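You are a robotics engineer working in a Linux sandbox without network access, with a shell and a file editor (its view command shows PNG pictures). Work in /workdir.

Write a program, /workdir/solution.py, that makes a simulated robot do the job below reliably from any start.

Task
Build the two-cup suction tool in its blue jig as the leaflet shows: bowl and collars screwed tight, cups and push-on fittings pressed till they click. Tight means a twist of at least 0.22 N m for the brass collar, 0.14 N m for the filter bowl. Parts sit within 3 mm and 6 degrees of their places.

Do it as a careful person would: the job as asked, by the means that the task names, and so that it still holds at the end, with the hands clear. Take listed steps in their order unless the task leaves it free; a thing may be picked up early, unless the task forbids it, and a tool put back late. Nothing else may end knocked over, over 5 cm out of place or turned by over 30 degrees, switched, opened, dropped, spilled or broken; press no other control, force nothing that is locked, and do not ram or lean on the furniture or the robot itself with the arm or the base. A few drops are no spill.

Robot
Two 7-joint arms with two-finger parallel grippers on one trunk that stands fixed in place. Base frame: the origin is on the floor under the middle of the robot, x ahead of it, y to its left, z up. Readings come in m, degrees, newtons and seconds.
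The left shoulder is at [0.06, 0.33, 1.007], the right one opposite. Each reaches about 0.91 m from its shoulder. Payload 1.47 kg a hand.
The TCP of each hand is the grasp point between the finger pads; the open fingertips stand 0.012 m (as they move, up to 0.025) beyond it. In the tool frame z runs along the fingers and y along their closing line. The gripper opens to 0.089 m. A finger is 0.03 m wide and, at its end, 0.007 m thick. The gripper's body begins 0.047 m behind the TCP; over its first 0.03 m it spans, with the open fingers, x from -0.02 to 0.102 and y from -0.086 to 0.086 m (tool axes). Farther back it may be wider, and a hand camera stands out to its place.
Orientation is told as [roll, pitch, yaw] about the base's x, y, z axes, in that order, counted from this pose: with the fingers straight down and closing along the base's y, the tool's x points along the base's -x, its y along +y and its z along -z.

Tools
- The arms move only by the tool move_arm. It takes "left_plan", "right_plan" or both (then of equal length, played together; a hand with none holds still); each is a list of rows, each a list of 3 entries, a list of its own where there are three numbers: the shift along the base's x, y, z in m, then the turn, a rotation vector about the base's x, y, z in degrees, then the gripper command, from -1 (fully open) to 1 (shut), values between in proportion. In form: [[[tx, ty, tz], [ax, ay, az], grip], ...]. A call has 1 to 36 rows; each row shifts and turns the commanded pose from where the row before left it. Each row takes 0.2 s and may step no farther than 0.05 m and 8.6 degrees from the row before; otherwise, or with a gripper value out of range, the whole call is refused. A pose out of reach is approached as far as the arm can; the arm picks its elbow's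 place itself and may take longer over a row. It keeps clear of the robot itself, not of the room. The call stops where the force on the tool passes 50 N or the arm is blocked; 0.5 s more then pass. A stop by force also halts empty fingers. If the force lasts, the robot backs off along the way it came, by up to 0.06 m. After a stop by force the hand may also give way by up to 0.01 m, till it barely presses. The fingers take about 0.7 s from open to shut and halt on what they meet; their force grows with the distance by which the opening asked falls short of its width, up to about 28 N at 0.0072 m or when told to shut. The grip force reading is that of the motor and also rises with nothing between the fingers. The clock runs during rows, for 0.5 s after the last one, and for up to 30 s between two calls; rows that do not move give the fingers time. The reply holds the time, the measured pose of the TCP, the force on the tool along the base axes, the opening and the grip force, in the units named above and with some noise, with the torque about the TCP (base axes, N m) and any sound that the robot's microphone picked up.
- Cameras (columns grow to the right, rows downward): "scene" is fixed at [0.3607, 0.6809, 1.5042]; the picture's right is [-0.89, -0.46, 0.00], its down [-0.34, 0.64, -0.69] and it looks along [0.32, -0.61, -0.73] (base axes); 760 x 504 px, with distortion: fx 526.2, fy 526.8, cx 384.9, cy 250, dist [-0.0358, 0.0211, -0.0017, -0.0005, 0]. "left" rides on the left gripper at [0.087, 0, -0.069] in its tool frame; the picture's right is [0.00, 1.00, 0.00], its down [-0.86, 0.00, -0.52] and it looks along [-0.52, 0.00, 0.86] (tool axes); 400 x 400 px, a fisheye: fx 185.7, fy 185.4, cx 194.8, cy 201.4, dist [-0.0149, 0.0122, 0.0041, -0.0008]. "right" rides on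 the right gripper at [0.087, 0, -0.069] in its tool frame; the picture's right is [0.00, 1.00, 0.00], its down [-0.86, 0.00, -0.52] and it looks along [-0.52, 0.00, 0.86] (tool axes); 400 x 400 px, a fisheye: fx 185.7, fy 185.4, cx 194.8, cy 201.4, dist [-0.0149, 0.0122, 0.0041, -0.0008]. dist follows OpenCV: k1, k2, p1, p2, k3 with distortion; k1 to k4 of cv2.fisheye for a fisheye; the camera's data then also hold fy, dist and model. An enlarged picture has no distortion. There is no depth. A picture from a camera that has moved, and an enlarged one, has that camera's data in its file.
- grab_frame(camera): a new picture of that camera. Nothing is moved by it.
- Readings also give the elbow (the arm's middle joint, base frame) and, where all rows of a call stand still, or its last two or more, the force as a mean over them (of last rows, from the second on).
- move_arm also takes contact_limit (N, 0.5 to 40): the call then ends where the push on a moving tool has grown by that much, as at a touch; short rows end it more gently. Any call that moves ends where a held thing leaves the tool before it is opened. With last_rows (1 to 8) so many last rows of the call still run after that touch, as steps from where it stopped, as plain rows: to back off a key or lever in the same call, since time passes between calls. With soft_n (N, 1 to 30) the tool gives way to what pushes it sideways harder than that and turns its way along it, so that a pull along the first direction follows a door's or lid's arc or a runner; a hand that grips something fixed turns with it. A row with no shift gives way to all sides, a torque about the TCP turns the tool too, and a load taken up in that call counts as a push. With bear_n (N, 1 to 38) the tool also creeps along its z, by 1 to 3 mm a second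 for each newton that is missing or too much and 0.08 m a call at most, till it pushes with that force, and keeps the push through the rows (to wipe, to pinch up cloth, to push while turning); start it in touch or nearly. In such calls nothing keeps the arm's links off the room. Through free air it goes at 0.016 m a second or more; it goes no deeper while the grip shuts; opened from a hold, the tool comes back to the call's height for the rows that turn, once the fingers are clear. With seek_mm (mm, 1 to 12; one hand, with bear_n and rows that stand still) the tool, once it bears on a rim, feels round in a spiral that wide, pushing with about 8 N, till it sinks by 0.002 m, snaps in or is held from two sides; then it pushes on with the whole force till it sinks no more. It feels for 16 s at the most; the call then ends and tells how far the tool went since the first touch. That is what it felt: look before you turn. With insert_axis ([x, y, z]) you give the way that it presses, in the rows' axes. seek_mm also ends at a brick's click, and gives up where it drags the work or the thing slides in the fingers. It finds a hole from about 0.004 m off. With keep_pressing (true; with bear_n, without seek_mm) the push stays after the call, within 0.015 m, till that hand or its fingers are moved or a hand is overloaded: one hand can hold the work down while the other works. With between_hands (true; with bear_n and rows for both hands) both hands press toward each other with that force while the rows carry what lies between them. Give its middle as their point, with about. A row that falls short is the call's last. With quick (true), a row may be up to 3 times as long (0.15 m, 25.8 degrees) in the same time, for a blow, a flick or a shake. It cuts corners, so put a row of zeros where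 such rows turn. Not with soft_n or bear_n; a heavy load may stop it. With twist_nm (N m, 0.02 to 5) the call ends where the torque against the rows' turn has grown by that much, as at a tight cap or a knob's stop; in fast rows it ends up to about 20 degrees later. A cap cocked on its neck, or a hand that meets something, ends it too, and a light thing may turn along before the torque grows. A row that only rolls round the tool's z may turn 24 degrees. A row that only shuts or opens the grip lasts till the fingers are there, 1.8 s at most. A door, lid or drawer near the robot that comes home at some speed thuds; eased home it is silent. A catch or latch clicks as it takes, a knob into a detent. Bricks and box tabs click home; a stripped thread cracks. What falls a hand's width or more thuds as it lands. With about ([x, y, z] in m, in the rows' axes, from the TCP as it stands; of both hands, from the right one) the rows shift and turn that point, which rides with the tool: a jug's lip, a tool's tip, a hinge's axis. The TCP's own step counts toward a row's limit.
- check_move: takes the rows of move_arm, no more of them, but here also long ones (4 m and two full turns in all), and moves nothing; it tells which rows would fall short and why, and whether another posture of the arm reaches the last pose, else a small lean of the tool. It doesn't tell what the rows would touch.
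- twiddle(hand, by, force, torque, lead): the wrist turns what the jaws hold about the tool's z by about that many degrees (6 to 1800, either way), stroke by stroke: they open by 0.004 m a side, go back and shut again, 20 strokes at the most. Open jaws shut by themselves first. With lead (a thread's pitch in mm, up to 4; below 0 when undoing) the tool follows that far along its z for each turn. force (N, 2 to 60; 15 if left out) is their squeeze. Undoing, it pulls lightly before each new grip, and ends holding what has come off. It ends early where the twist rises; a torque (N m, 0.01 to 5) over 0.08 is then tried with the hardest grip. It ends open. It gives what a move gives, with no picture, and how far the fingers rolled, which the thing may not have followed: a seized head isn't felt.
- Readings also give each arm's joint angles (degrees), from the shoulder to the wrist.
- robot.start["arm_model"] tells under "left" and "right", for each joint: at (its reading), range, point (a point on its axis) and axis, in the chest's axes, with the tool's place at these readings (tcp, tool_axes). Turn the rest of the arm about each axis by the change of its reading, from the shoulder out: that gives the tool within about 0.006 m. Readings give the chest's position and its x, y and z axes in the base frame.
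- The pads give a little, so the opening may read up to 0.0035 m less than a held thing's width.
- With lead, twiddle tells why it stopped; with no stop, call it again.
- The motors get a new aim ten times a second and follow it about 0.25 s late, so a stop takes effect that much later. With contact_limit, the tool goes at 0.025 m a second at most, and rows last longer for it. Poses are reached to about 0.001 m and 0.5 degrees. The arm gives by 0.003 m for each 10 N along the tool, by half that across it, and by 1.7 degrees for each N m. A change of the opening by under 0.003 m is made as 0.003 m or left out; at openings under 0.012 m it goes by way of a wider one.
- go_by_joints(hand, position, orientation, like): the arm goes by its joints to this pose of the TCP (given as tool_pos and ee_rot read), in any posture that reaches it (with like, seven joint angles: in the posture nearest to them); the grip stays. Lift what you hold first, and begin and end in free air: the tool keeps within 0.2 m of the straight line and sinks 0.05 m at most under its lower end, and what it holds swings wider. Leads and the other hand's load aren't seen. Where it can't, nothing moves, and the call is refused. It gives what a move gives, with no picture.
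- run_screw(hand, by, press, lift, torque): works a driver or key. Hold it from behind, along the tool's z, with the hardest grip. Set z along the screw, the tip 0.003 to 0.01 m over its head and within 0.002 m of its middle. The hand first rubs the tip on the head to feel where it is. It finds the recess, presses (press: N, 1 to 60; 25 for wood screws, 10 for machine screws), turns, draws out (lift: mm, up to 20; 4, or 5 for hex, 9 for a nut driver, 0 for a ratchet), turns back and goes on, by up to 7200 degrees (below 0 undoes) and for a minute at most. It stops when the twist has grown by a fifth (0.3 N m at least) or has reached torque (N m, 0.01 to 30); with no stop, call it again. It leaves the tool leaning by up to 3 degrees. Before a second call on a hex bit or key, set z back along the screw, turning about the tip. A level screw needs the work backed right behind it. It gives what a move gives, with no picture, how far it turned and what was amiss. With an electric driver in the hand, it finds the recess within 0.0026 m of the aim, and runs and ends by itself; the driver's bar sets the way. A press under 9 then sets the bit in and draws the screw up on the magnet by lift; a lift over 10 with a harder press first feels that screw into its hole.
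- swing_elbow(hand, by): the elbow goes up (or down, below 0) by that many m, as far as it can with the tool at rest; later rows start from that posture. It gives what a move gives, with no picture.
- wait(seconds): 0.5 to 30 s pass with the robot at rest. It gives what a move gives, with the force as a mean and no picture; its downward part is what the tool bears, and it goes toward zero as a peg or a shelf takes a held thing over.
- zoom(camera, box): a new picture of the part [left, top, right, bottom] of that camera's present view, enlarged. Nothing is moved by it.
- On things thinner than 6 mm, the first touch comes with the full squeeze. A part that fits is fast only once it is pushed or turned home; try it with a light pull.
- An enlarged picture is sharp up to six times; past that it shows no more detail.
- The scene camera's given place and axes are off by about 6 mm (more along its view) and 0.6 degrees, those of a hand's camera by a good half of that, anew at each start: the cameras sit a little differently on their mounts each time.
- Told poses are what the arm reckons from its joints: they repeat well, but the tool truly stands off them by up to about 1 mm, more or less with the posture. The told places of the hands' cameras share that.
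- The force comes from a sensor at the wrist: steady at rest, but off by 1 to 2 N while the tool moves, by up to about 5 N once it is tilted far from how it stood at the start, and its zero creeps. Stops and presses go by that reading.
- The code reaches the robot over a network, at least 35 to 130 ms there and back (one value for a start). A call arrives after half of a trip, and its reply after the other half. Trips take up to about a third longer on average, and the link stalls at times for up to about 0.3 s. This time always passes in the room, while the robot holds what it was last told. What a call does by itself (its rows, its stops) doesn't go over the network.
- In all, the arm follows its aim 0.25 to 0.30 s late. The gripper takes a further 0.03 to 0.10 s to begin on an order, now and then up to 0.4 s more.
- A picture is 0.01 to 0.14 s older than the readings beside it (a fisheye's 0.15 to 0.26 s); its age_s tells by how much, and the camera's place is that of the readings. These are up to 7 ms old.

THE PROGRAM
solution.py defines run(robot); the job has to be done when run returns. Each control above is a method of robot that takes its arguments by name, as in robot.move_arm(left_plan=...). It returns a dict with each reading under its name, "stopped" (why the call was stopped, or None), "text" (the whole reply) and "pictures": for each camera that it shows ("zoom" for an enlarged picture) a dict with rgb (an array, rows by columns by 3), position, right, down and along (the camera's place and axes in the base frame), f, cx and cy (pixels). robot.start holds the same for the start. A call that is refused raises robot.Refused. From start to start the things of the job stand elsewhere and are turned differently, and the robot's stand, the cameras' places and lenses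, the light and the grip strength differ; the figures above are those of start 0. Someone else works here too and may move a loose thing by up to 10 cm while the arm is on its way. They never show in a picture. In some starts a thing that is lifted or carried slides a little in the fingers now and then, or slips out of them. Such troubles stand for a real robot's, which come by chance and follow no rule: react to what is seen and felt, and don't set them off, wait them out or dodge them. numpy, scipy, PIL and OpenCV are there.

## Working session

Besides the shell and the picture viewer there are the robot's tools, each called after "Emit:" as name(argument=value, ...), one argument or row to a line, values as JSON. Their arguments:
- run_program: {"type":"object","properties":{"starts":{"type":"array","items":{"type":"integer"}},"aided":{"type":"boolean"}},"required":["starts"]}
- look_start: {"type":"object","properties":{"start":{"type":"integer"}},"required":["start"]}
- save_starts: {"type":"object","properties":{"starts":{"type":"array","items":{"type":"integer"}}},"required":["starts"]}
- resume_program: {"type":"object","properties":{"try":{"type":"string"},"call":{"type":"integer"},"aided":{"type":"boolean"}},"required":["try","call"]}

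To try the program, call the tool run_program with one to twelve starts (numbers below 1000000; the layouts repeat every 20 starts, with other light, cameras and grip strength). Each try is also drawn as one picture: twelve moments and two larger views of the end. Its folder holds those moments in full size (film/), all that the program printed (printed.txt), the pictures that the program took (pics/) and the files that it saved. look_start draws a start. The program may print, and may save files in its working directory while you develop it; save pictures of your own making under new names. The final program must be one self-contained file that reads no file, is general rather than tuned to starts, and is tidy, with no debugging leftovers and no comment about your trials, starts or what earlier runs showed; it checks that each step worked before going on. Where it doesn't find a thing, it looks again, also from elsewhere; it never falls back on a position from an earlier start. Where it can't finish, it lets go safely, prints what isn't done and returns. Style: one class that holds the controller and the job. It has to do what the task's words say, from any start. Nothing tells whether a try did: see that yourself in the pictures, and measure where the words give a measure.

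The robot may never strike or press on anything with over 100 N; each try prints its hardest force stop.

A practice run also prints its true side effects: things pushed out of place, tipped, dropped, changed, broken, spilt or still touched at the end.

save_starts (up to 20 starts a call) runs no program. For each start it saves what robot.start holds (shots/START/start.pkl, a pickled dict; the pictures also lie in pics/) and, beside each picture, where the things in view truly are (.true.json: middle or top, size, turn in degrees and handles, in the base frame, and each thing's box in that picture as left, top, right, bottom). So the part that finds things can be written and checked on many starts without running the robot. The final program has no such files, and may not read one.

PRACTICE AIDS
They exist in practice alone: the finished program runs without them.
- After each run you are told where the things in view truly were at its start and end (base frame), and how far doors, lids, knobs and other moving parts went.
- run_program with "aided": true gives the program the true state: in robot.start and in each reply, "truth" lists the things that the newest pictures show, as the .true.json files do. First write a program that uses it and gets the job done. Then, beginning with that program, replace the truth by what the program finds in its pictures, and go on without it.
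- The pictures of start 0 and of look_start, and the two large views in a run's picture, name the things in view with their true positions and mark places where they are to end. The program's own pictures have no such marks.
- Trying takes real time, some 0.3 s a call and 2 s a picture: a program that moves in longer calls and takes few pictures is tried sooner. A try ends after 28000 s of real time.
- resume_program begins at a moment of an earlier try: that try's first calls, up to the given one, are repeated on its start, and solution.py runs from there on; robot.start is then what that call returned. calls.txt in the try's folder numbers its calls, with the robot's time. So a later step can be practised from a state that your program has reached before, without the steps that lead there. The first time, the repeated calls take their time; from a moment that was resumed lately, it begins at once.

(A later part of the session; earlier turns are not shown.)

Emit:
run_program(
  starts=[2,12,1],
  aided=true,
)

```text
start 2: the program ran to its end; ended at 10 s after 12 calls; force stops 0; side effects: none; picture: runs/013_start2/film.png
truly, at the start (base frame, m): guide bush middle [0.638, 0.446, 0.748], turned -87.0 degrees; stem spring middle [0.55, 0.32, 0.752], turned 62.0 degrees; stem sleeve middle [0.723, 0.433, 0.753], turned -174.0 degrees; guide bush middle [0.57, -0.147, 0.748], turned 36.0 degrees; stem spring middle [0.571, 0.16, 0.752], turned -35.0 degrees; stem sleeve middle [0.809, -0.051, 0.753], turned -137.0 degrees; filter element middle [0.616, 0.265, 0.755], turned -177.0 degrees; brass collar middle [0.676, 0.254, 0.746], turned -146.0 degrees; bellows cup middle [0.641, 0.37, 0.752], turned -135.0 degrees; brass collar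 middle [0.619, 0.104, 0.746], turned -71.0 degrees; bellows cup middle [0.654, -0.094, 0.752], turned 50.0 degrees; filter bowl middle [0.859, 0.288, 0.757], turned -49.0 degrees; vacuum sensor middle [0.689, 0.15, 0.752], turned -126.0 degrees; vacuum ejector middle [0.751, -0.12, 0.753], turned -83.0 degrees; bronze silencer middle [0.677, 0.081, 0.749], turned 101.0 degrees
truly, at the end (base frame, m): guide bush middle [0.638, 0.446, 0.748], turned -87.0 degrees; stem spring middle [0.55, 0.32, 0.752], turned 62.0 degrees; stem sleeve middle [0.723, 0.433, 0.753], turned -174.0 degrees; guide bush middle [0.57, -0.147, 0.748], turned 36.0 degrees; stem spring middle [0.571, 0.16, 0.752], turned -35.0 degrees; stem sleeve middle [0.809, -0.051, 0.753], turned -137.0 degrees; filter element middle [0.616, 0.265, 0.755], turned -177.0 degrees; brass collar middle [0.676, 0.254, 0.746], turned -146.0 degrees; bellows cup middle [0.641, 0.37, 0.752], turned -135.0 degrees; brass collar middle [0.619, 0.104, 0.746], turned -71.0 degrees; bellows cup middle [0.654, -0.094, 0.752], turned 50.0 degrees; filter bowl middle [0.859, 0.288, 0.757], turned -49.0 degrees; vacuum sensor middle [0.689, 0.15, 0.752], turned -126.0 degrees; vacuum ejector middle [0.751, -0.12, 0.753], turned -83.0 degrees; bronze silencer middle [0.677, 0.081, 0.749], turned 101.0 degrees; tool bar middle [0.78, 0.14, 0.825], turned -90.0 degrees
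guide bush [0.638, 0.446, 0.748] -87.0
stem spring [0.55, 0.32, 0.752] 62.0
stem sleeve [0.723, 0.433, 0.753] -174.0
guide bush [0.57, -0.147, 0.748] 36.0
stem spring [0.571, 0.16, 0.752] -35.0
stem sleeve [0.809, -0.051, 0.753] -137.0
filter element [0.616, 0.265, 0.755] -177.0
brass collar [0.676, 0.254, 0.746] -146.0
bellows cup [0.641, 0.37, 0.752] -135.0
brass collar [0.619, 0.104, 0.746] -71.0
bellows cup [0.654, -0.094, 0.752] 50.0
filter bowl [0.859, 0.288, 0.757] -49.0
vacuum sensor [0.689, 0.15, 0.752] -126.0
vacuum ejector [0.751, -0.12, 0.753] -83.0
bronze silencer [0.677, 0.081, 0.749] 101.0
 t 6.5 p [0.5507, 0.3002, 1.0] r [-0.1, 0.0, -179.8] F [0.1, -0.1, -0.3] M [0.03, 0.0, 0.0] w 0.0887 ff 0.0 q [13.2, 3.0, -9.9, 108.0, 0.4, 69.0, 3.3] stop None | []
0.74 every row is in reach
0.76 every row is in reach
0.77 every row is in reach
0.78 every row is in reach
0.79 left hand would fall short: row 1 (row 1: the arm is stretched; short by 0.013 m and 0.0 degrees; no clear posture reaches the last pose from here; it does with the tool turned by [0.0, -15.0, 0.0] degrees about the base axes)
0.8 left hand would fall short: row 1 (row 1: the arm is stretched; short by 0.026 m and 0.0 degrees; no clear posture reaches the last pose from here; it does with the tool turned by [21.0, -21.0, 0.0] degrees about the base axes)
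 t 10.0 p [0.6995, 0.2003, 1.0005] r [-0.1, 19.9, 169.6] F [0.5, 0.0, -0.2] M [0.01, 0.06, -0.01] w 0.0887 ff 0.1 q [16.1, 20.3, -5.3, 91.9, 1.9, 48.0, 0.0] stop None | []
[{'name': 'bronze silencer', 'centre': [0.677, 0.081, 0.749], 'size': [0.018, 0.018, 0.028], 'yaw': 101.0, 'tilt': 91, 'foot_top_z': [0.74, 0.758]}, {'name': 'tool bar', 'centre': [0.78, 0.14, 0.825], 'size': [0.294, 0.063, 0.143], 'yaw': -90.0, 'tilt': 0, 'foot_top_z': [0.754, 0.897]}]
[{'name': 'bronze silencer', 'centre': [0.677, 0.081, 0.749], 'size': [0.018, 0.018, 0.028], 'yaw': 101.0, 'tilt': 91, 'foot_top_z': [0.74, 0.758]}, {'name': 'tool bar', 'centre': [0.78, 0.14, 0.825], 'size': [0.294, 0.063, 0.143], 'yaw': -90.0, 'tilt': 0, 'foot_top_z': [0.754, 0.897]}]

start 12: the program ran to its end; ended at 10 s after 12 calls; force stops 0; side effects: none; picture: runs/013_start12/film.png
truly, at the start (base frame, m): guide bush middle [0.598, 0.143, 0.748], turned -147.0 degrees; stem spring middle [0.559, 0.207, 0.752], turned 24.0 degrees; stem sleeve middle [0.548, 0.402, 0.753], turned 34.0 degrees; guide bush middle [0.718, -0.365, 0.748], turned -88.0 degrees; stem spring middle [0.541, -0.117, 0.752], turned -50.0 degrees; stem sleeve middle [0.606, 0.034, 0.753], turned 33.0 degrees; filter element middle [0.537, 0.095, 0.755], turned 168.0 degrees; brass collar middle [0.627, 0.351, 0.746], turned -97.0 degrees; bellows cup middle [0.752, 0.355, 0.752], turned 164.0 degrees; brass collar middle [0.538, -0.222, 0.746], turned -84.0 degrees; bellows cup middle [0.647, -0.211, 0.752], turned -95.0 degrees; filter bowl middle [0.56, 0.347, 0.757], turned 95.0 degrees; vacuum sensor middle [0.629, 0.234, 0.752], turned 80.0 degrees; vacuum ejector middle [0.633, -0.075, 0.753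], turned -6.0 degrees; bronze silencer middle [0.768, -0.18, 0.749], turned 132.0 degrees
truly, at the end (base frame, m): guide bush middle [0.598, 0.143, 0.748], turned -147.0 degrees; stem spring middle [0.559, 0.207, 0.752], turned 24.0 degrees; stem sleeve middle [0.548, 0.402, 0.753], turned 34.0 degrees; guide bush middle [0.718, -0.365, 0.748], turned -88.0 degrees; stem spring middle [0.541, -0.117, 0.752], turned -50.0 degrees; stem sleeve middle [0.606, 0.034, 0.753], turned 33.0 degrees; filter element middle [0.537, 0.095, 0.755], turned 168.0 degrees; brass collar middle [0.627, 0.351, 0.746], turned -97.0 degrees; bellows cup middle [0.752, 0.355, 0.752], turned 164.0 degrees; brass collar middle [0.538, -0.222, 0.746], turned -84.0 degrees; bellows cup middle [0.647, -0.211, 0.752], turned -95.0 degrees; filter bowl middle [0.56, 0.347, 0.757], turned 95.0 degrees; vacuum sensor middle [0.629, 0.234, 0.752], turned 80.0 degrees; vacuum ejector middle [0.633, -0.075, 0.753], turned -6.0 degrees; bronze silencer middle [0.768, -0.18, 0.749], turned 132.0 degrees; tool bar middle [0.73, 0.09, 0.825], turned -90.0 degrees
guide bush [0.598, 0.143, 0.748] -147.0
stem spring [0.559, 0.207, 0.752] 24.0
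stem sleeve [0.548, 0.402, 0.753] 34.0
guide bush [0.718, -0.365, 0.748] -88.0
stem spring [0.541, -0.117, 0.752] -50.0
stem sleeve [0.606, 0.034, 0.753] 33.0
filter element [0.537, 0.095, 0.755] 168.0
brass collar [0.627, 0.351, 0.746] -97.0
bellows cup [0.752, 0.355, 0.752] 164.0
brass collar [0.538, -0.222, 0.746] -84.0
bellows cup [0.647, -0.211, 0.752] -95.0
filter bowl [0.56, 0.347, 0.757] 95.0
vacuum sensor [0.629, 0.234, 0.752] 80.0
vacuum ejector [0.633, -0.075, 0.753] -6.0
bronze silencer [0.768, -0.18, 0.749] 132.0
 t 6.2 p [0.5499, 0.2997, 0.9997] r [0.2, 0.0, 179.9] F [0.0, -0.3, 0.0] M [0.06, 0.0, 0.0] w 0.0888 ff 0.1 q [16.5, 3.0, -13.3, 108.1, 0.9, 69.0, 2.8] stop None | ['the right forearm leant on something, up to 15 N', 'stops so far: 1']
0.74 every row is in reach
0.76 every row is in reach
0.77 every row is in reach
0.78 every row is in reach
0.79 left hand would fall short: row 1 (row 1: the arm is stretched; short by 0.014 m and 0.0 degrees; no clear posture reaches the last pose from here; it does with the tool turned by [0.0, -15.0, 0.0] degrees about the base axes)
0.8 left hand would fall short: row 1 (row 1: the arm is stretched; short by 0.026 m and 0.0 degrees; no clear posture reaches the last pose from here; it does with the tool turned by [21.0, -21.0, 0.0] degrees about the base axes)
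 t 9.9 p [0.7, 0.201, 1.0009] r [-0.1, 20.0, 170.1] F [0.3, 0.3, -0.1] M [-0.04, 0.03, -0.01] w 0.0888 ff 0.1 q [18.8, 20.4, -8.5, 91.9, 3.0, 47.9, -0.1] stop None | ['the right forearm leant on something, up to 14 N', 'stops so far: 1']
[{'name': 'bronze silencer', 'centre': [0.768, -0.18, 0.749], 'size': [0.018, 0.018, 0.028], 'yaw': 132.0, 'tilt': 91, 'foot_top_z': [0.74, 0.758]}, {'name': 'tool bar', 'centre': [0.73, 0.09, 0.825], 'size': [0.294, 0.063, 0.143], 'yaw': -90.0, 'tilt': 0, 'foot_top_z': [0.754, 0.897]}]
[{'name': 'bronze silencer', 'centre': [0.768, -0.18, 0.749], 'size': [0.018, 0.018, 0.028], 'yaw': 132.0, 'tilt': 91, 'foot_top_z': [0.74, 0.758]}, {'name': 'tool bar', 'centre': [0.73, 0.09, 0.825], 'size': [0.294, 0.063, 0.143], 'yaw': -90.0, 'tilt': 0, 'foot_top_z': [0.754, 0.897]}]

start 1: the program ran to its end; ended at 9 s after 12 calls; force stops 0; side effects: none; picture: runs/013_start1/film.png
truly, at the start (base frame, m): guide bush middle [0.543, 0.132, 0.748], turned 31.0 degrees; stem spring middle [0.469, 0.242, 0.752], turned -93.0 degrees; stem sleeve middle [0.545, 0.048, 0.753], turned -41.0 degrees; guide bush middle [0.498, -0.098, 0.748], turned -116.0 degrees; stem spring middle [0.763, -0.048, 0.752], turned 107.0 degrees; stem sleeve middle [0.573, -0.122, 0.753], turned 101.0 degrees; filter element middle [0.65, 0.344, 0.755], turned -97.0 degrees; brass collar middle [0.771, 0.442, 0.746], turned -144.0 degrees; bellows cup middle [0.577, 0.441, 0.752], turned -58.0 degrees; brass collar middle [0.571, -0.054, 0.746], turned -42.0 degrees; bellows cup middle [0.718, -0.194, 0.752], turned 146.0 degrees; filter bowl middle [0.767, 0.128, 0.757], turned -62.0 degrees; vacuum sensor middle [0.645, -0.163, 0.752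], turned 15.0 degrees; vacuum ejector middle [0.525, 0.303, 0.753], turned -67.0 degrees; bronze silencer middle [0.77, 0.197, 0.749], turned 46.0 degrees
truly, at the end (base frame, m): guide bush middle [0.543, 0.132, 0.748], turned 31.0 degrees; stem spring middle [0.469, 0.242, 0.752], turned -93.0 degrees; stem sleeve middle [0.545, 0.048, 0.753], turned -41.0 degrees; guide bush middle [0.498, -0.098, 0.748], turned -116.0 degrees; stem spring middle [0.763, -0.048, 0.752], turned 107.0 degrees; stem sleeve middle [0.573, -0.122, 0.753], turned 101.0 degrees; filter element middle [0.65, 0.344, 0.755], turned -97.0 degrees; brass collar middle [0.771, 0.442, 0.746], turned -144.0 degrees; bellows cup middle [0.577, 0.441, 0.752], turned -58.0 degrees; brass collar middle [0.571, -0.054, 0.746], turned -42.0 degrees; bellows cup middle [0.718, -0.194, 0.752], turned 146.0 degrees; filter bowl middle [0.767, 0.128, 0.757], turned -62.0 degrees; vacuum sensor middle [0.645, -0.163, 0.752], turned 15.0 degrees; vacuum ejector middle [0.525, 0.303, 0.753], turned -67.0 degrees; bronze silencer middle [0.77, 0.197, 0.749], turned 46.0 degrees; tool bar middle [0.68, 0.14, 0.825], turned -90.0 degrees
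guide bush [0.543, 0.132, 0.748] 31.0
stem spring [0.469, 0.242, 0.752] -93.0
stem sleeve [0.545, 0.048, 0.753] -41.0
guide bush [0.498, -0.098, 0.748] -116.0
stem spring [0.763, -0.048, 0.752] 107.0
stem sleeve [0.573, -0.122, 0.753] 101.0
filter element [0.65, 0.344, 0.755] -97.0
brass collar [0.771, 0.442, 0.746] -144.0
bellows cup [0.577, 0.441, 0.752] -58.0
brass collar [0.571, -0.054, 0.746] -42.0
bellows cup [0.718, -0.194, 0.752] 146.0
filter bowl [0.767, 0.128, 0.757] -62.0
vacuum sensor [0.645, -0.163, 0.752] 15.0
vacuum ejector [0.525, 0.303, 0.753] -67.0
bronze silencer [0.77, 0.197, 0.749] 46.0
 t 5.0 p [0.5498, 0.3006, 0.9998] r [0.2, 0.2, -179.9] F [-0.1, -0.1, 0.1] M [0.01, -0.01, 0.0] w 0.0888 ff 0.0 q [14.8, 2.8, -11.8, 108.3, 0.8, 68.8, 2.9] stop None | ['the right forearm leant on something, up to 9 N', 'stops so far: 1']
0.74 every row is in reach
0.76 every row is in reach
0.77 every row is in reach
0.78 every row is in reach
0.79 left hand would fall short: row 1 (row 1: the arm is stretched; short by 0.015 m and 0.0 degrees; no clear posture reaches the last pose from here; it does with the tool turned by [0.0, -15.0, 0.0] degrees about the base axes)
0.8 left hand would fall short: row 1 (row 1: the arm is stretched; short by 0.028 m and 0.0 degrees; no clear posture reaches the last pose from here; it does with the tool turned by [21.0, -21.0, 0.0] degrees about the base axes)
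 t 8.8 p [0.7001, 0.1997, 0.9999] r [-0.2, 19.9, 169.9] F [-0.1, -0.6, 0.1] M [0.07, -0.01, 0.02] w 0.0888 ff 0.0 q [17.6, 20.5, -6.9, 91.7, 2.3, 48.0, 0.2] stop None | ['stops so far: 1']
[{'name': 'bronze silencer', 'centre': [0.77, 0.197, 0.749], 'size': [0.018, 0.018, 0.028], 'yaw': 46.0, 'tilt': 91, 'foot_top_z': [0.74, 0.758]}, {'name': 'tool bar', 'centre': [0.68, 0.14, 0.825], 'size': [0.294, 0.063, 0.143], 'yaw': -90.0, 'tilt': 0, 'foot_top_z': [0.754, 0.897]}]
[{'name': 'bronze silencer', 'centre': [0.77, 0.197, 0.749], 'size': [0.018, 0.018, 0.028], 'yaw': 46.0, 'tilt': 91, 'foot_top_z': [0.74, 0.758]}, {'name': 'tool bar', 'centre': [0.68, 0.14, 0.825], 'size': [0.294, 0.063, 0.143], 'yaw': -90.0, 'tilt': 0, 'foot_top_z': [0.754, 0.897]}]
```

```bash
cd /workdir; ls -d runs/* | tail -3; d=$(ls -d runs/*start2 | tail -1); tail -n 11 $d/printed.txt | cut -c1-400;  stat -c '%y %n' $(ls -d runs/*/printed.txt | tail -3)
```

```text
runs/013_start1
runs/013_start12
runs/013_start2
bronze silencer [0.677, 0.081, 0.749] 101.0
 t 6.5 p [0.5507, 0.3002, 1.0] r [-0.1, 0.0, -179.8] F [0.1, -0.1, -0.3] M [0.03, 0.0, 0.0] w 0.0887 ff 0.0 q [13.2, 3.0, -9.9, 108.0, 0.4, 69.0, 3.3] stop None | []
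0.74 every row is in reach
0.76 every row is in reach
0.77 every row is in reach
0.78 every row is in reach
0.79 left hand would fall short: row 1 (row 1: the arm is stretched; short by 0.013 m and 0.0 degrees; no clear posture reaches the last pose from here; it does with the tool turned by [0.0, -15.0, 0.0] degrees about the base axes)
0.8 left hand would fall short: row 1 (row 1: the arm is stretched; short by 0.026 m and 0.0 degrees; no clear posture reaches the last pose from here; it does with the tool turned by [21.0, -21.0, 0.0] degrees about the base axes)
 t 10.0 p [0.6995, 0.2003, 1.0005] r [-0.1, 19.9, 169.6] F [0.5, 0.0, -0.2] M [0.01, 0.06, -0.01] w 0.0887 ff 0.1 q [16.1, 20.3, -5.3, 91.9, 1.9, 48.0, 0.0] stop None | []
[{'name': 'bronze silencer', 'centre': [0.677, 0.081, 0.749], 'size': [0.018, 0.018, 0.028], 'yaw': 101.0, 'tilt': 91, 'foot_top_z': [0.74, 0.758]}, {'name': 'tool bar', 'centre': [0.78, 0.14, 0.825], 'size': [0.294, 0.063, 0.143], 'yaw': -90.0, 'tilt': 0, 'foot_top_z': [0.754, 0.897]}]
[{'name': 'bronze silencer', 'centre': [0.677, 0.081, 0.749], 'size': [0.018, 0.018, 0.028], 'yaw': 101.0, 'tilt': 91, 'foot_top_z': [0.74, 0.758]}, {'name': 'tool bar', 'centre': [0.78, 0.14, 0.825], 'size': [0.294, 0.063, 0.143], 'yaw': -90.0, 'tilt': 0, 'foot_top_z': [0.754, 0.897]}]
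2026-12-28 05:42:22.357063356 +0000 runs/013_start1/printed.txt
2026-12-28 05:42:22.405063358 +0000 runs/013_start12/printed.txt
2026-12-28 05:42:23.557063406 +0000 runs/013_start2/printed.txt
```

```bash
cd /workdir; ls; ls dev runs; cat dev/base.py; cat dev/kin.py; cat dev/util.py
```

```text
dev
pics
runs
shots
solution.py
start0
dev:
a1.py
a2.py
a3.py
a4.py
a5.py
a6.py
a7.py
base.py
e1.py
e10.py
e2.py
e3.py
e4.py
e5.py
e6.py
e7.py
e8.py
e9.py
kin.py
leaflet.png
m.png
m2.png
mont.py
scenes0.png
scenes1.png
util.py

runs:
002_start0
003_start2
004_start0
005_start0
006_start0
007_start0
008_start0
009_start0
010_start0
011_start0
012_start0
013_start1
013_start12
013_start2
import numpy as np, pickle, time
from scipy.spatial.transform import Rotation as Rot
R0=np.diag([-1.,1.,-1.])
def rpy(r,p,y): return Rot.from_euler('xyz',[r,p,y],degrees=True).as_matrix()@R0
def ypose(yaw,tilt=0): return Rot.from_euler('z',yaw,degrees=True).as_matrix()@Rot.from_euler('y',tilt,degrees=True).as_matrix()@R0
class B:
    def __init__(s,robot):
        s.r=robot; s.last=robot.start; s.g={'left':-1,'right':-1}; s.log=[]
        for h in (s.g if "left_width" in s.last else []): s.g[h]=-1 if s.last[h+'_width']>0.085 else (1 if s.last[h+'_finger_force']>5 else 1-2*s.last[h+'_width']/0.089)
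    def call(s,name,**k):
        r=getattr(s.r,name)(**k)
        if 'left_tool_pos' in r: s.last=r
        return r
    def pose(s,h): return np.array(s.last[h+'_tool_pos']),rpy(*s.last[h+'_ee_rot'])
    def show(s,h,tag=''):
        l=s.last
        print(tag,'t',l['time'],'p',l[h+'_tool_pos'],'r',l[h+'_ee_rot'],'F',l[h+'_force'],'M',l[h+'_moment'],'w',l[h+'_width'],'ff',l[h+'_finger_force'],'q',l[h+'_joint angles'],'stop',l['stopped'],'|',[x for x in l['text'].split('\n') if not x.startswith(('left_','right_','time','chest'))])
    def go(s,h,p=None,R=None,step=0.04,ang=8,**k):
        p0,Rc=s.pose(h)
        p=p0 if p is None else np.array(p,float); R=Rc if R is None else R
        rv=Rot.from_matrix(R@Rc.T).as_rotvec(degrees=True); d=p-p0
        n=int(max(1,np.ceil(np.linalg.norm(d)/step),np.ceil(np.linalg.norm(rv)/ang)))
        rows=[[list(d/n),list(rv/n),s.g[h]]]*n
        while rows:
            r=s.call('move_arm',**{h+'_plan':rows[:36]},**k); rows=rows[36:]
        return r
    def grip(s,h,w):
        s.g[h]=float(np.clip(1-2*w/0.089,-1,1))
        return s.call('move_arm',**{h+'_plan':[[[0,0,0],[0,0,0],s.g[h]]]})
    def truth(s,name=None):
        return [t for t in s.last.get('truth',[]) if name is None or t['name']==name]
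    def snap(s,h,box=None,tag=''):
        r=s.r.grab_frame(camera=h) if box is None else s.r.zoom(camera=h,box=box)
        pic=list(r['pictures'].values())[0]
        s.log.append(dict(tag=tag,cam=h,box=box,pic=pic,state={k:v for k,v in s.last.items() if k not in('pictures','arm_model')},truth=r.get('truth')))
        return r
    def save(s): pickle.dump(s.log,open('log.pkl','wb'))
    def campose(s,h):
        p,R=s.pose(h); Rc=np.array([[0,1,0],[-0.8555,0,-0.5178],[-0.5178,0,0.8555]]).T
        return p+R@np.array([0.087,0,-0.069]),R@Rc
    def zoomat(s,h,P,rad,tag=''):
        c,Rc=s.campose(h); v=Rc.T@(np.array(P)-c); pic=s.r.start['pictures'][h] if h in s.r.start.get('pictures',{}) else dict(f=185.7,cx=194.8,cy=201.4)
        th=np.arctan2(np.hypot(v[0],v[1]),v[2]); ph=np.arctan2(v[1],v[0])
        u=pic['cx']+pic['f']*th*np.cos(ph); w=pic['cy']+pic['f']*th*np.sin(ph); k=pic['f']*rad/np.linalg.norm(v)
        return s.snap(h,[int(max(0,u-k)),int(max(0,w-k)),int(min(400,u+k)),int(min(400,w+k))],tag)
def tip(w): return 0.012+np.sqrt(0.055**2-(w/2-0.009)**2)-0.042
STILL=lambda g,n=1:[[[0,0,0],[0,0,0],g]]*n
def near(b,name,P):
    r=b.r.grab_frame(camera='scene')
    c=[t for t in r['truth'] if t['name']==name]
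    t=min(c,key=lambda t:np.linalg.norm(np.array(t['centre'])[:2]-P[:2])); return t
def brief(b,h,tag=''):
    l=b.last
    print(tag,'t',l['time'],'p',l[h+'_tool_pos'],'r',l[h+'_ee_rot'],'F',l[h+'_force'],'M',l[h+'_moment'],'w',l[h+'_width'],l[h+'_finger_force'],'stop',l['stopped'],'|',[x for x in l['text'].split('\n') if not x.startswith(('left','right','time','chest'))])
import numpy as np
from scipy.spatial.transform import Rotation as Rot
class Kin:
    def __init__(s,m,chest=np.array([0,0,1.007])):
        s.at=np.radians(m['at']); s.rng=np.radians(m['range']); s.pt=np.array(m['point'])+chest; s.ax=np.array(m['axis']); s.ax/=np.linalg.norm(s.ax,axis=1)[:,None]
        s.tcp=np.array(m['tcp'])+chest; s.R=np.array(m['tool_axes']).T
    def fk(s,q):
        R=np.eye(3);t=np.zeros(3);A=[];P=[]
        for i in range(7):
            A.append(R@s.ax[i]);P.append(R@s.pt[i]+t)
            Ri=Rot.from_rotvec(s.ax[i]*(q[i]-s.at[i])).as_matrix()
            t=t+R@(s.pt[i]-Ri@s.pt[i]);R=R@Ri
        p=R@s.tcp+t;A=np.array(A);P=np.array(P)
        return p,R@s.R,np.vstack([np.cross(A,p-P).T,A.T]),P
import numpy as np,cv2,pickle,glob,sys
from scipy.spatial.transform import Rotation as Rot
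R0=np.diag([-1.,1.,-1.])
def rpy(r,p,y): return Rot.from_euler('xyz',[r,p,y],degrees=True).as_matrix()@R0
def proj(pic,P):
    v=(P-pic['position'])@np.array([pic['right'],pic['down'],pic['along']]).T
    return np.stack([pic['cx']+pic['f']*v[...,0]/v[...,2],pic['cy']+pic['f']*v[...,1]/v[...,2]],-1)
def rect(pic,o,u,v,ur,vr,k,grid=10,gain=1.5):
    U,V=np.meshgrid(np.arange(ur[0]*k,ur[1]*k)/k,np.arange(vr[0]*k,vr[1]*k)/k)
    P=o+U[...,None]*u/1000+V[...,None]*v/1000; uv=proj(pic,P).astype(np.float32)
    im=cv2.remap(np.ascontiguousarray(pic['rgb'][...,::-1]),uv[...,0],uv[...,1],cv2.INTER_CUBIC)
    im=np.clip((im/255.)**0.7*255*gain/1.5,0,255).astype(np.uint8); ov=im.copy()
    for a in range(int(np.ceil(ur[0]/grid))*grid,int(ur[1]),grid):
        x=int((a-ur[0])*k); cv2.line(ov,(x,0),(x,im.shape[0]),(0,255,0),1)
        if a%(2*grid)==0: cv2.putText(im,str(a),(x+1,10),0,0.35,(0,255,255),1); cv2.putText(ov,str(a),(x+1,10),0,0.35,(0,255,255),1)
    for a in range(int(np.ceil(vr[0]/grid))*grid,int(vr[1]),grid):
        y=int((a-vr[0])*k); cv2.line(ov,(0,y),(im.shape[1],y),(0,255,0),1)
        if a%(2*grid)==0: cv2.putText(im,str(a),(1,y-1),0,0.35,(0,255,255),1); cv2.putText(ov,str(a),(1,y-1),0,0.35,(0,255,255),1)
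    return cv2.addWeighted(im,0.75,ov,0.25,0)
def tile(ims,cols):
    h=max(i.shape[0] for i in ims); w=max(i.shape[1] for i in ims)
    M=np.zeros((h*((len(ims)+cols-1)//cols),w*cols,3),np.uint8)
    for i,im in enumerate(ims): M[i//cols*h:i//cols*h+im.shape[0],i%cols*w:i%cols*w+im.shape[1]]=im
    return M
def lastrun(): return sorted(glob.glob('/workdir/runs/*'))[-1]
```

View /workdir/start0/pics/000_scene.png

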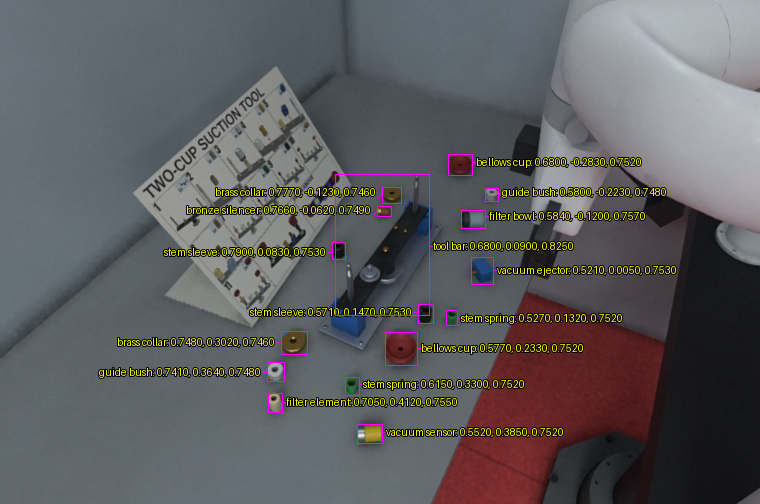

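```bash
cd /workdir; ls shots/0 shots/0/pics; python3 - <<'E'
import json,pickle,glob
t=json.load(open('shots/0/pics/000_scene.true.json'))
print(json.dumps(t)[:2500])
s=pickle.load(open('shots/0/start.pkl','rb'))
print(s.keys()); print(s['arm_model']); print(s['text'][:1500])
print({k:(v if k!='rgb' else v.shape) for k,v in s['pictures']['left'].items()})
E
cat dev/e10.py; cat runs/013_start1/calls.txt | head -30
```

```text
shots/0:
pics
start.pkl

shots/0/pics:
000_left.json
000_left.png
000_left.true.json
000_right.json
000_right.png
000_right.true.json
000_scene.json
000_scene.png
000_scene.true.json
{"time_s": 0.0, "things": [{"name": "guide bush", "centre": [0.741, 0.364, 0.748], "size": [0.026, 0.026, 0.016], "yaw": -86.0, "tilt": 0, "foot_top_z": [0.74, 0.756], "box": [267, 362, 284, 381]}, {"name": "stem spring", "centre": [0.615, 0.33, 0.752], "size": [0.02, 0.019, 0.024], "yaw": -62.0, "tilt": 0, "foot_top_z": [0.74, 0.764], "box": [345, 377, 359, 395]}, {"name": "stem sleeve", "centre": [0.571, 0.147, 0.753], "size": [0.024, 0.024, 0.026], "yaw": 82.0, "tilt": 0, "foot_top_z": [0.74, 0.766], "box": [418, 304, 433, 323]}, {"name": "guide bush", "centre": [0.58, -0.223, 0.748], "size": [0.026, 0.026, 0.016], "yaw": 138.0, "tilt": 0, "foot_top_z": [0.74, 0.756], "box": [485, 188, 498, 201]}, {"name": "stem spring", "centre": [0.527, 0.132, 0.752], "size": [0.02, 0.019, 0.024], "yaw": -135.0, "tilt": 0, "foot_top_z": [0.74, 0.764], "box": [446, 310, 457, 325]}, {"name": "stem sleeve", "centre": [0.79, 0.083, 0.753], "size": [0.024, 0.024, 0.026], "yaw": -176.0, "tilt": 0, "foot_top_z": [0.74, 0.766], "box": [332, 242, 345, 259]}, {"name": "filter element", "centre": [0.705, 0.412, 0.755], "size": [0.018, 0.018, 0.03], "yaw": 67.0, "tilt": 0, "foot_top_z": [0.74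, 0.77], "box": [268, 393, 282, 412]}, {"name": "brass collar", "centre": [0.748, 0.302, 0.746], "size": [0.042, 0.042, 0.012], "yaw": -94.0, "tilt": 0, "foot_top_z": [0.74, 0.752], "box": [281, 331, 307, 354]}, {"name": "bellows cup", "centre": [0.577, 0.233, 0.752], "size": [0.054, 0.054, 0.024], "yaw": 13.0, "tilt": 0, "foot_top_z": [0.74, 0.764], "box": [385, 332, 417, 365]}, {"name": "brass collar", "centre": [0.777, -0.123, 0.746], "size": [0.042, 0.042, 0.012], "yaw": -43.0, "tilt": 0, "foot_top_z": [0.74, 0.752], "box": [382, 187, 401, 203]}, {"name": "bellows cup", "centre": [0.68, -0.283, 0.752], "size": [0.054, 0.054, 0.024], "yaw": -157.0, "tilt": 0, "foot_top_z": [0.74, 0.764], "box": [448, 154, 472, 175]}, {"name": "filter bowl", "centre": [0.584, -0.12, 0.757], "size": [0.035, 0.035, 0.044], "yaw": -148.0, "tilt": 91, "foot_top_z": [0.74, 0.775], "box": [461, 210, 485, 228]}, {"name": "vacuum sensor", "centre": [0.552, 0.385, 0.752], "size": [0.024, 0.024, 0.036], "yaw": -148.0, "tilt": 90, "foot_top_z": [0.74, 0.764], "box": [357, 424, 382, 443]}, {"name": "vacuum ejector", "centre": [0.521, 0.005, 0.753], "size": [0.026, 0.038, 0.035], "yaw": 47.0, "tilt": 90, "foot_top_z": [0.74, 0.766], "box": [471, 257, 493, 284]}, {"name": "bronze silencer", "centre": [0.766, -0.062, 0.74
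dict_keys(['stopped', 'text', 'time', 'left_tool_pos', 'left_ee_rot', 'left_force', 'left_moment', 'left_width', 'left_finger_force', 'left_joint angles', 'left_elbow', 'right_tool_pos', 'right_ee_rot', 'right_force', 'right_moment', 'right_width', 'right_finger_force', 'right_joint angles', 'right_elbow', 'chest position', 'chest axes', 'pictures', 'arm_model'])
{'left': {'at': [84.42, -40.44, -45.53, 116.45, -27.81, 93.96, -135.36], 'range': [[-175.0, 175.0], [-116.0, 118.0], [-175.0, 175.0], [-3.0, 181.0], [-175.0, 175.0], [-95.0, 178.0], [-175.0, 175.0]], 'point': [[0.06, 0.33, 0.0], [0.06, 0.33, 0.0], [0.0415, 0.5191, 0.223], [0.0815, 0.4949, 0.2469], [0.3468, 0.2839, 0.3386], [0.3468, 0.2839, 0.3386], [0.401, 0.2309, 0.2415]], 'axis': [[0.0, 0.0, -1.0], [0.9953, 0.0973, 0.0], [0.0631, -0.6456, -0.7611], [0.6443, 0.6088, -0.4629], [-0.7105, 0.7004, -0.0678], [0.7019, 0.7123, 0.0028], [-0.0011, -0.0029, 1.0]], 'slides': [False, False, False, False, False, False, False], 'tcp': [0.4012, 0.2313, 0.0917], 'tool_axes': [[-1.0, -0.0011, -0.0011], [-0.0011, 1.0, 0.0029], [0.0011, 0.0029, -1.0]]}, 'right': {'at': [45.35, -14.69, -7.1, 116.94, -1.87, 77.63, -141.11], 'range': [[-175.0, 175.0], [-116.0, 118.0], [-175.0, 175.0], [-3.0, 181.0], [-175.0, 175.0], [-95.0, 178.0], [-175.0, 175.0]], 'point': [[0.06, -0.33, 0.0], [0.06, -0.33, 0.0], [0.0078, -0.3829, 0.2834], [0.0478, -0.3516, 0.2966], [0.3227, -0.1331, 0.2991], [0.3227, -0.1331, 0.2991], [0.382, -0.0854, 0.2021]], 'axis': [[0.0, 0.0, 1.0], [-0.7114, 0.7028, 0.0], [-0.1782, -0.1804, 0.9673], [-0.622, 0.7824, 0.0313], [0.7605, 0.6131, -0.2139], [-0.6277, 0.7784, -0.0005], [0.0006, -0.0002, -1.0]], 'slides': [False, False, False, False, False, False, False], 'tcp': [0.382, -0.0855, 0.0523], 'tool_axes': [[-1.0, 0.0002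, -0.0006], [0.0002, 1.0, -0.0002], [0.0006, -0.0002, -1.0]]}}
time: 0.0
left_tool_pos: [0.4012, 0.2313, 1.0988]
left_ee_rot: [0.2, -0.1, 0.1]
left_force: [0.0, 0.0, 0.0]
left_moment: [0.0, 0.0, 0.0]
left_width: 0.0889
left_finger_force: 0.1
left_joint angles: [84.4, -40.4, -45.5, 116.4, -27.8, 94.0, -135.4]
left_elbow: [0.0821, 0.4949, 1.254]
right_tool_pos: [0.3818, -0.0855, 1.0593]
right_ee_rot: [0.0, 0.0, 0.0]
right_force: [0.0, 0.0, 0.0]
right_moment: [0.0, 0.0, 0.0]
right_width: 0.0889
right_finger_force: 0.0
right_joint angles: [45.3, -14.7, -7.1, 116.9, -1.9, 77.6, -141.1]
right_elbow: [0.0478, -0.3521, 1.3042]
chest position: [0.0, -0.0, 1.0071]
chest axes: [[1.0, 0.0, 0.0], [0.0, 1.0, 0.0], [0.0, 0.0, 1.0]]
{'position': array([0.315 , 0.2312, 1.1681]), 'right': array([-6.0e-04,  1.0e+00,  2.8e-03]), 'down': array([ 0.8554, -0.0009,  0.5181]), 'along': array([ 0.5181,  0.0027, -0.8554]), 'f': 185.7, 'cx': 194.8, 'cy': 201.4, 'fy': 185.4, 'dist': array([-0.0149,  0.0122,  0.0041, -0.0008]), 'model': 'fisheye', 'age_s': 0.179, 'rgb': (400, 400, 3)}
def run(robot):
    b=B(robot); h='left'
    for t in robot.start['truth']: print(t['name'],t['centre'],t['yaw'])
    b.go('right',[0.33,-0.38,1.05],ypose(0))
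    b.call('go_by_joints',hand=h,position=[0.55,0.3,1.0],orientation=[0,0,180],like=[0,0,0,90,0,90,0]); b.show(h)
    p,R=b.pose(h)
    for x in (0.74,0.76,0.77,0.78,0.79,0.80):
        r=robot.check_move(left_plan=[[list(np.array([x,0.33,0.85])-p),[0,0,0],-1]]); print(x,r['text'])
    b.go(h,[0.70,0.2,1.0],ypose(170,20)); b.call('wait',seconds=0.5); b.show(h)
    r=b.zoomat(h,[0.78,0.14,0.8],0.16); print(r['truth'][-2:])
    r=b.snap(h); print(r['truth'][-2:])
    b.save()
1 1.4 s move_arm
2 5.0 s go_by_joints
3 5.2 s check_move
4 5.3 s check_move
5 5.5 s check_move
6 5.6 s check_move
7 5.8 s check_move
8 5.9 s check_move
9 7.7 s move_arm
10 8.8 s wait
11 9.0 s zoom
12 9.1 s grab_frame
```

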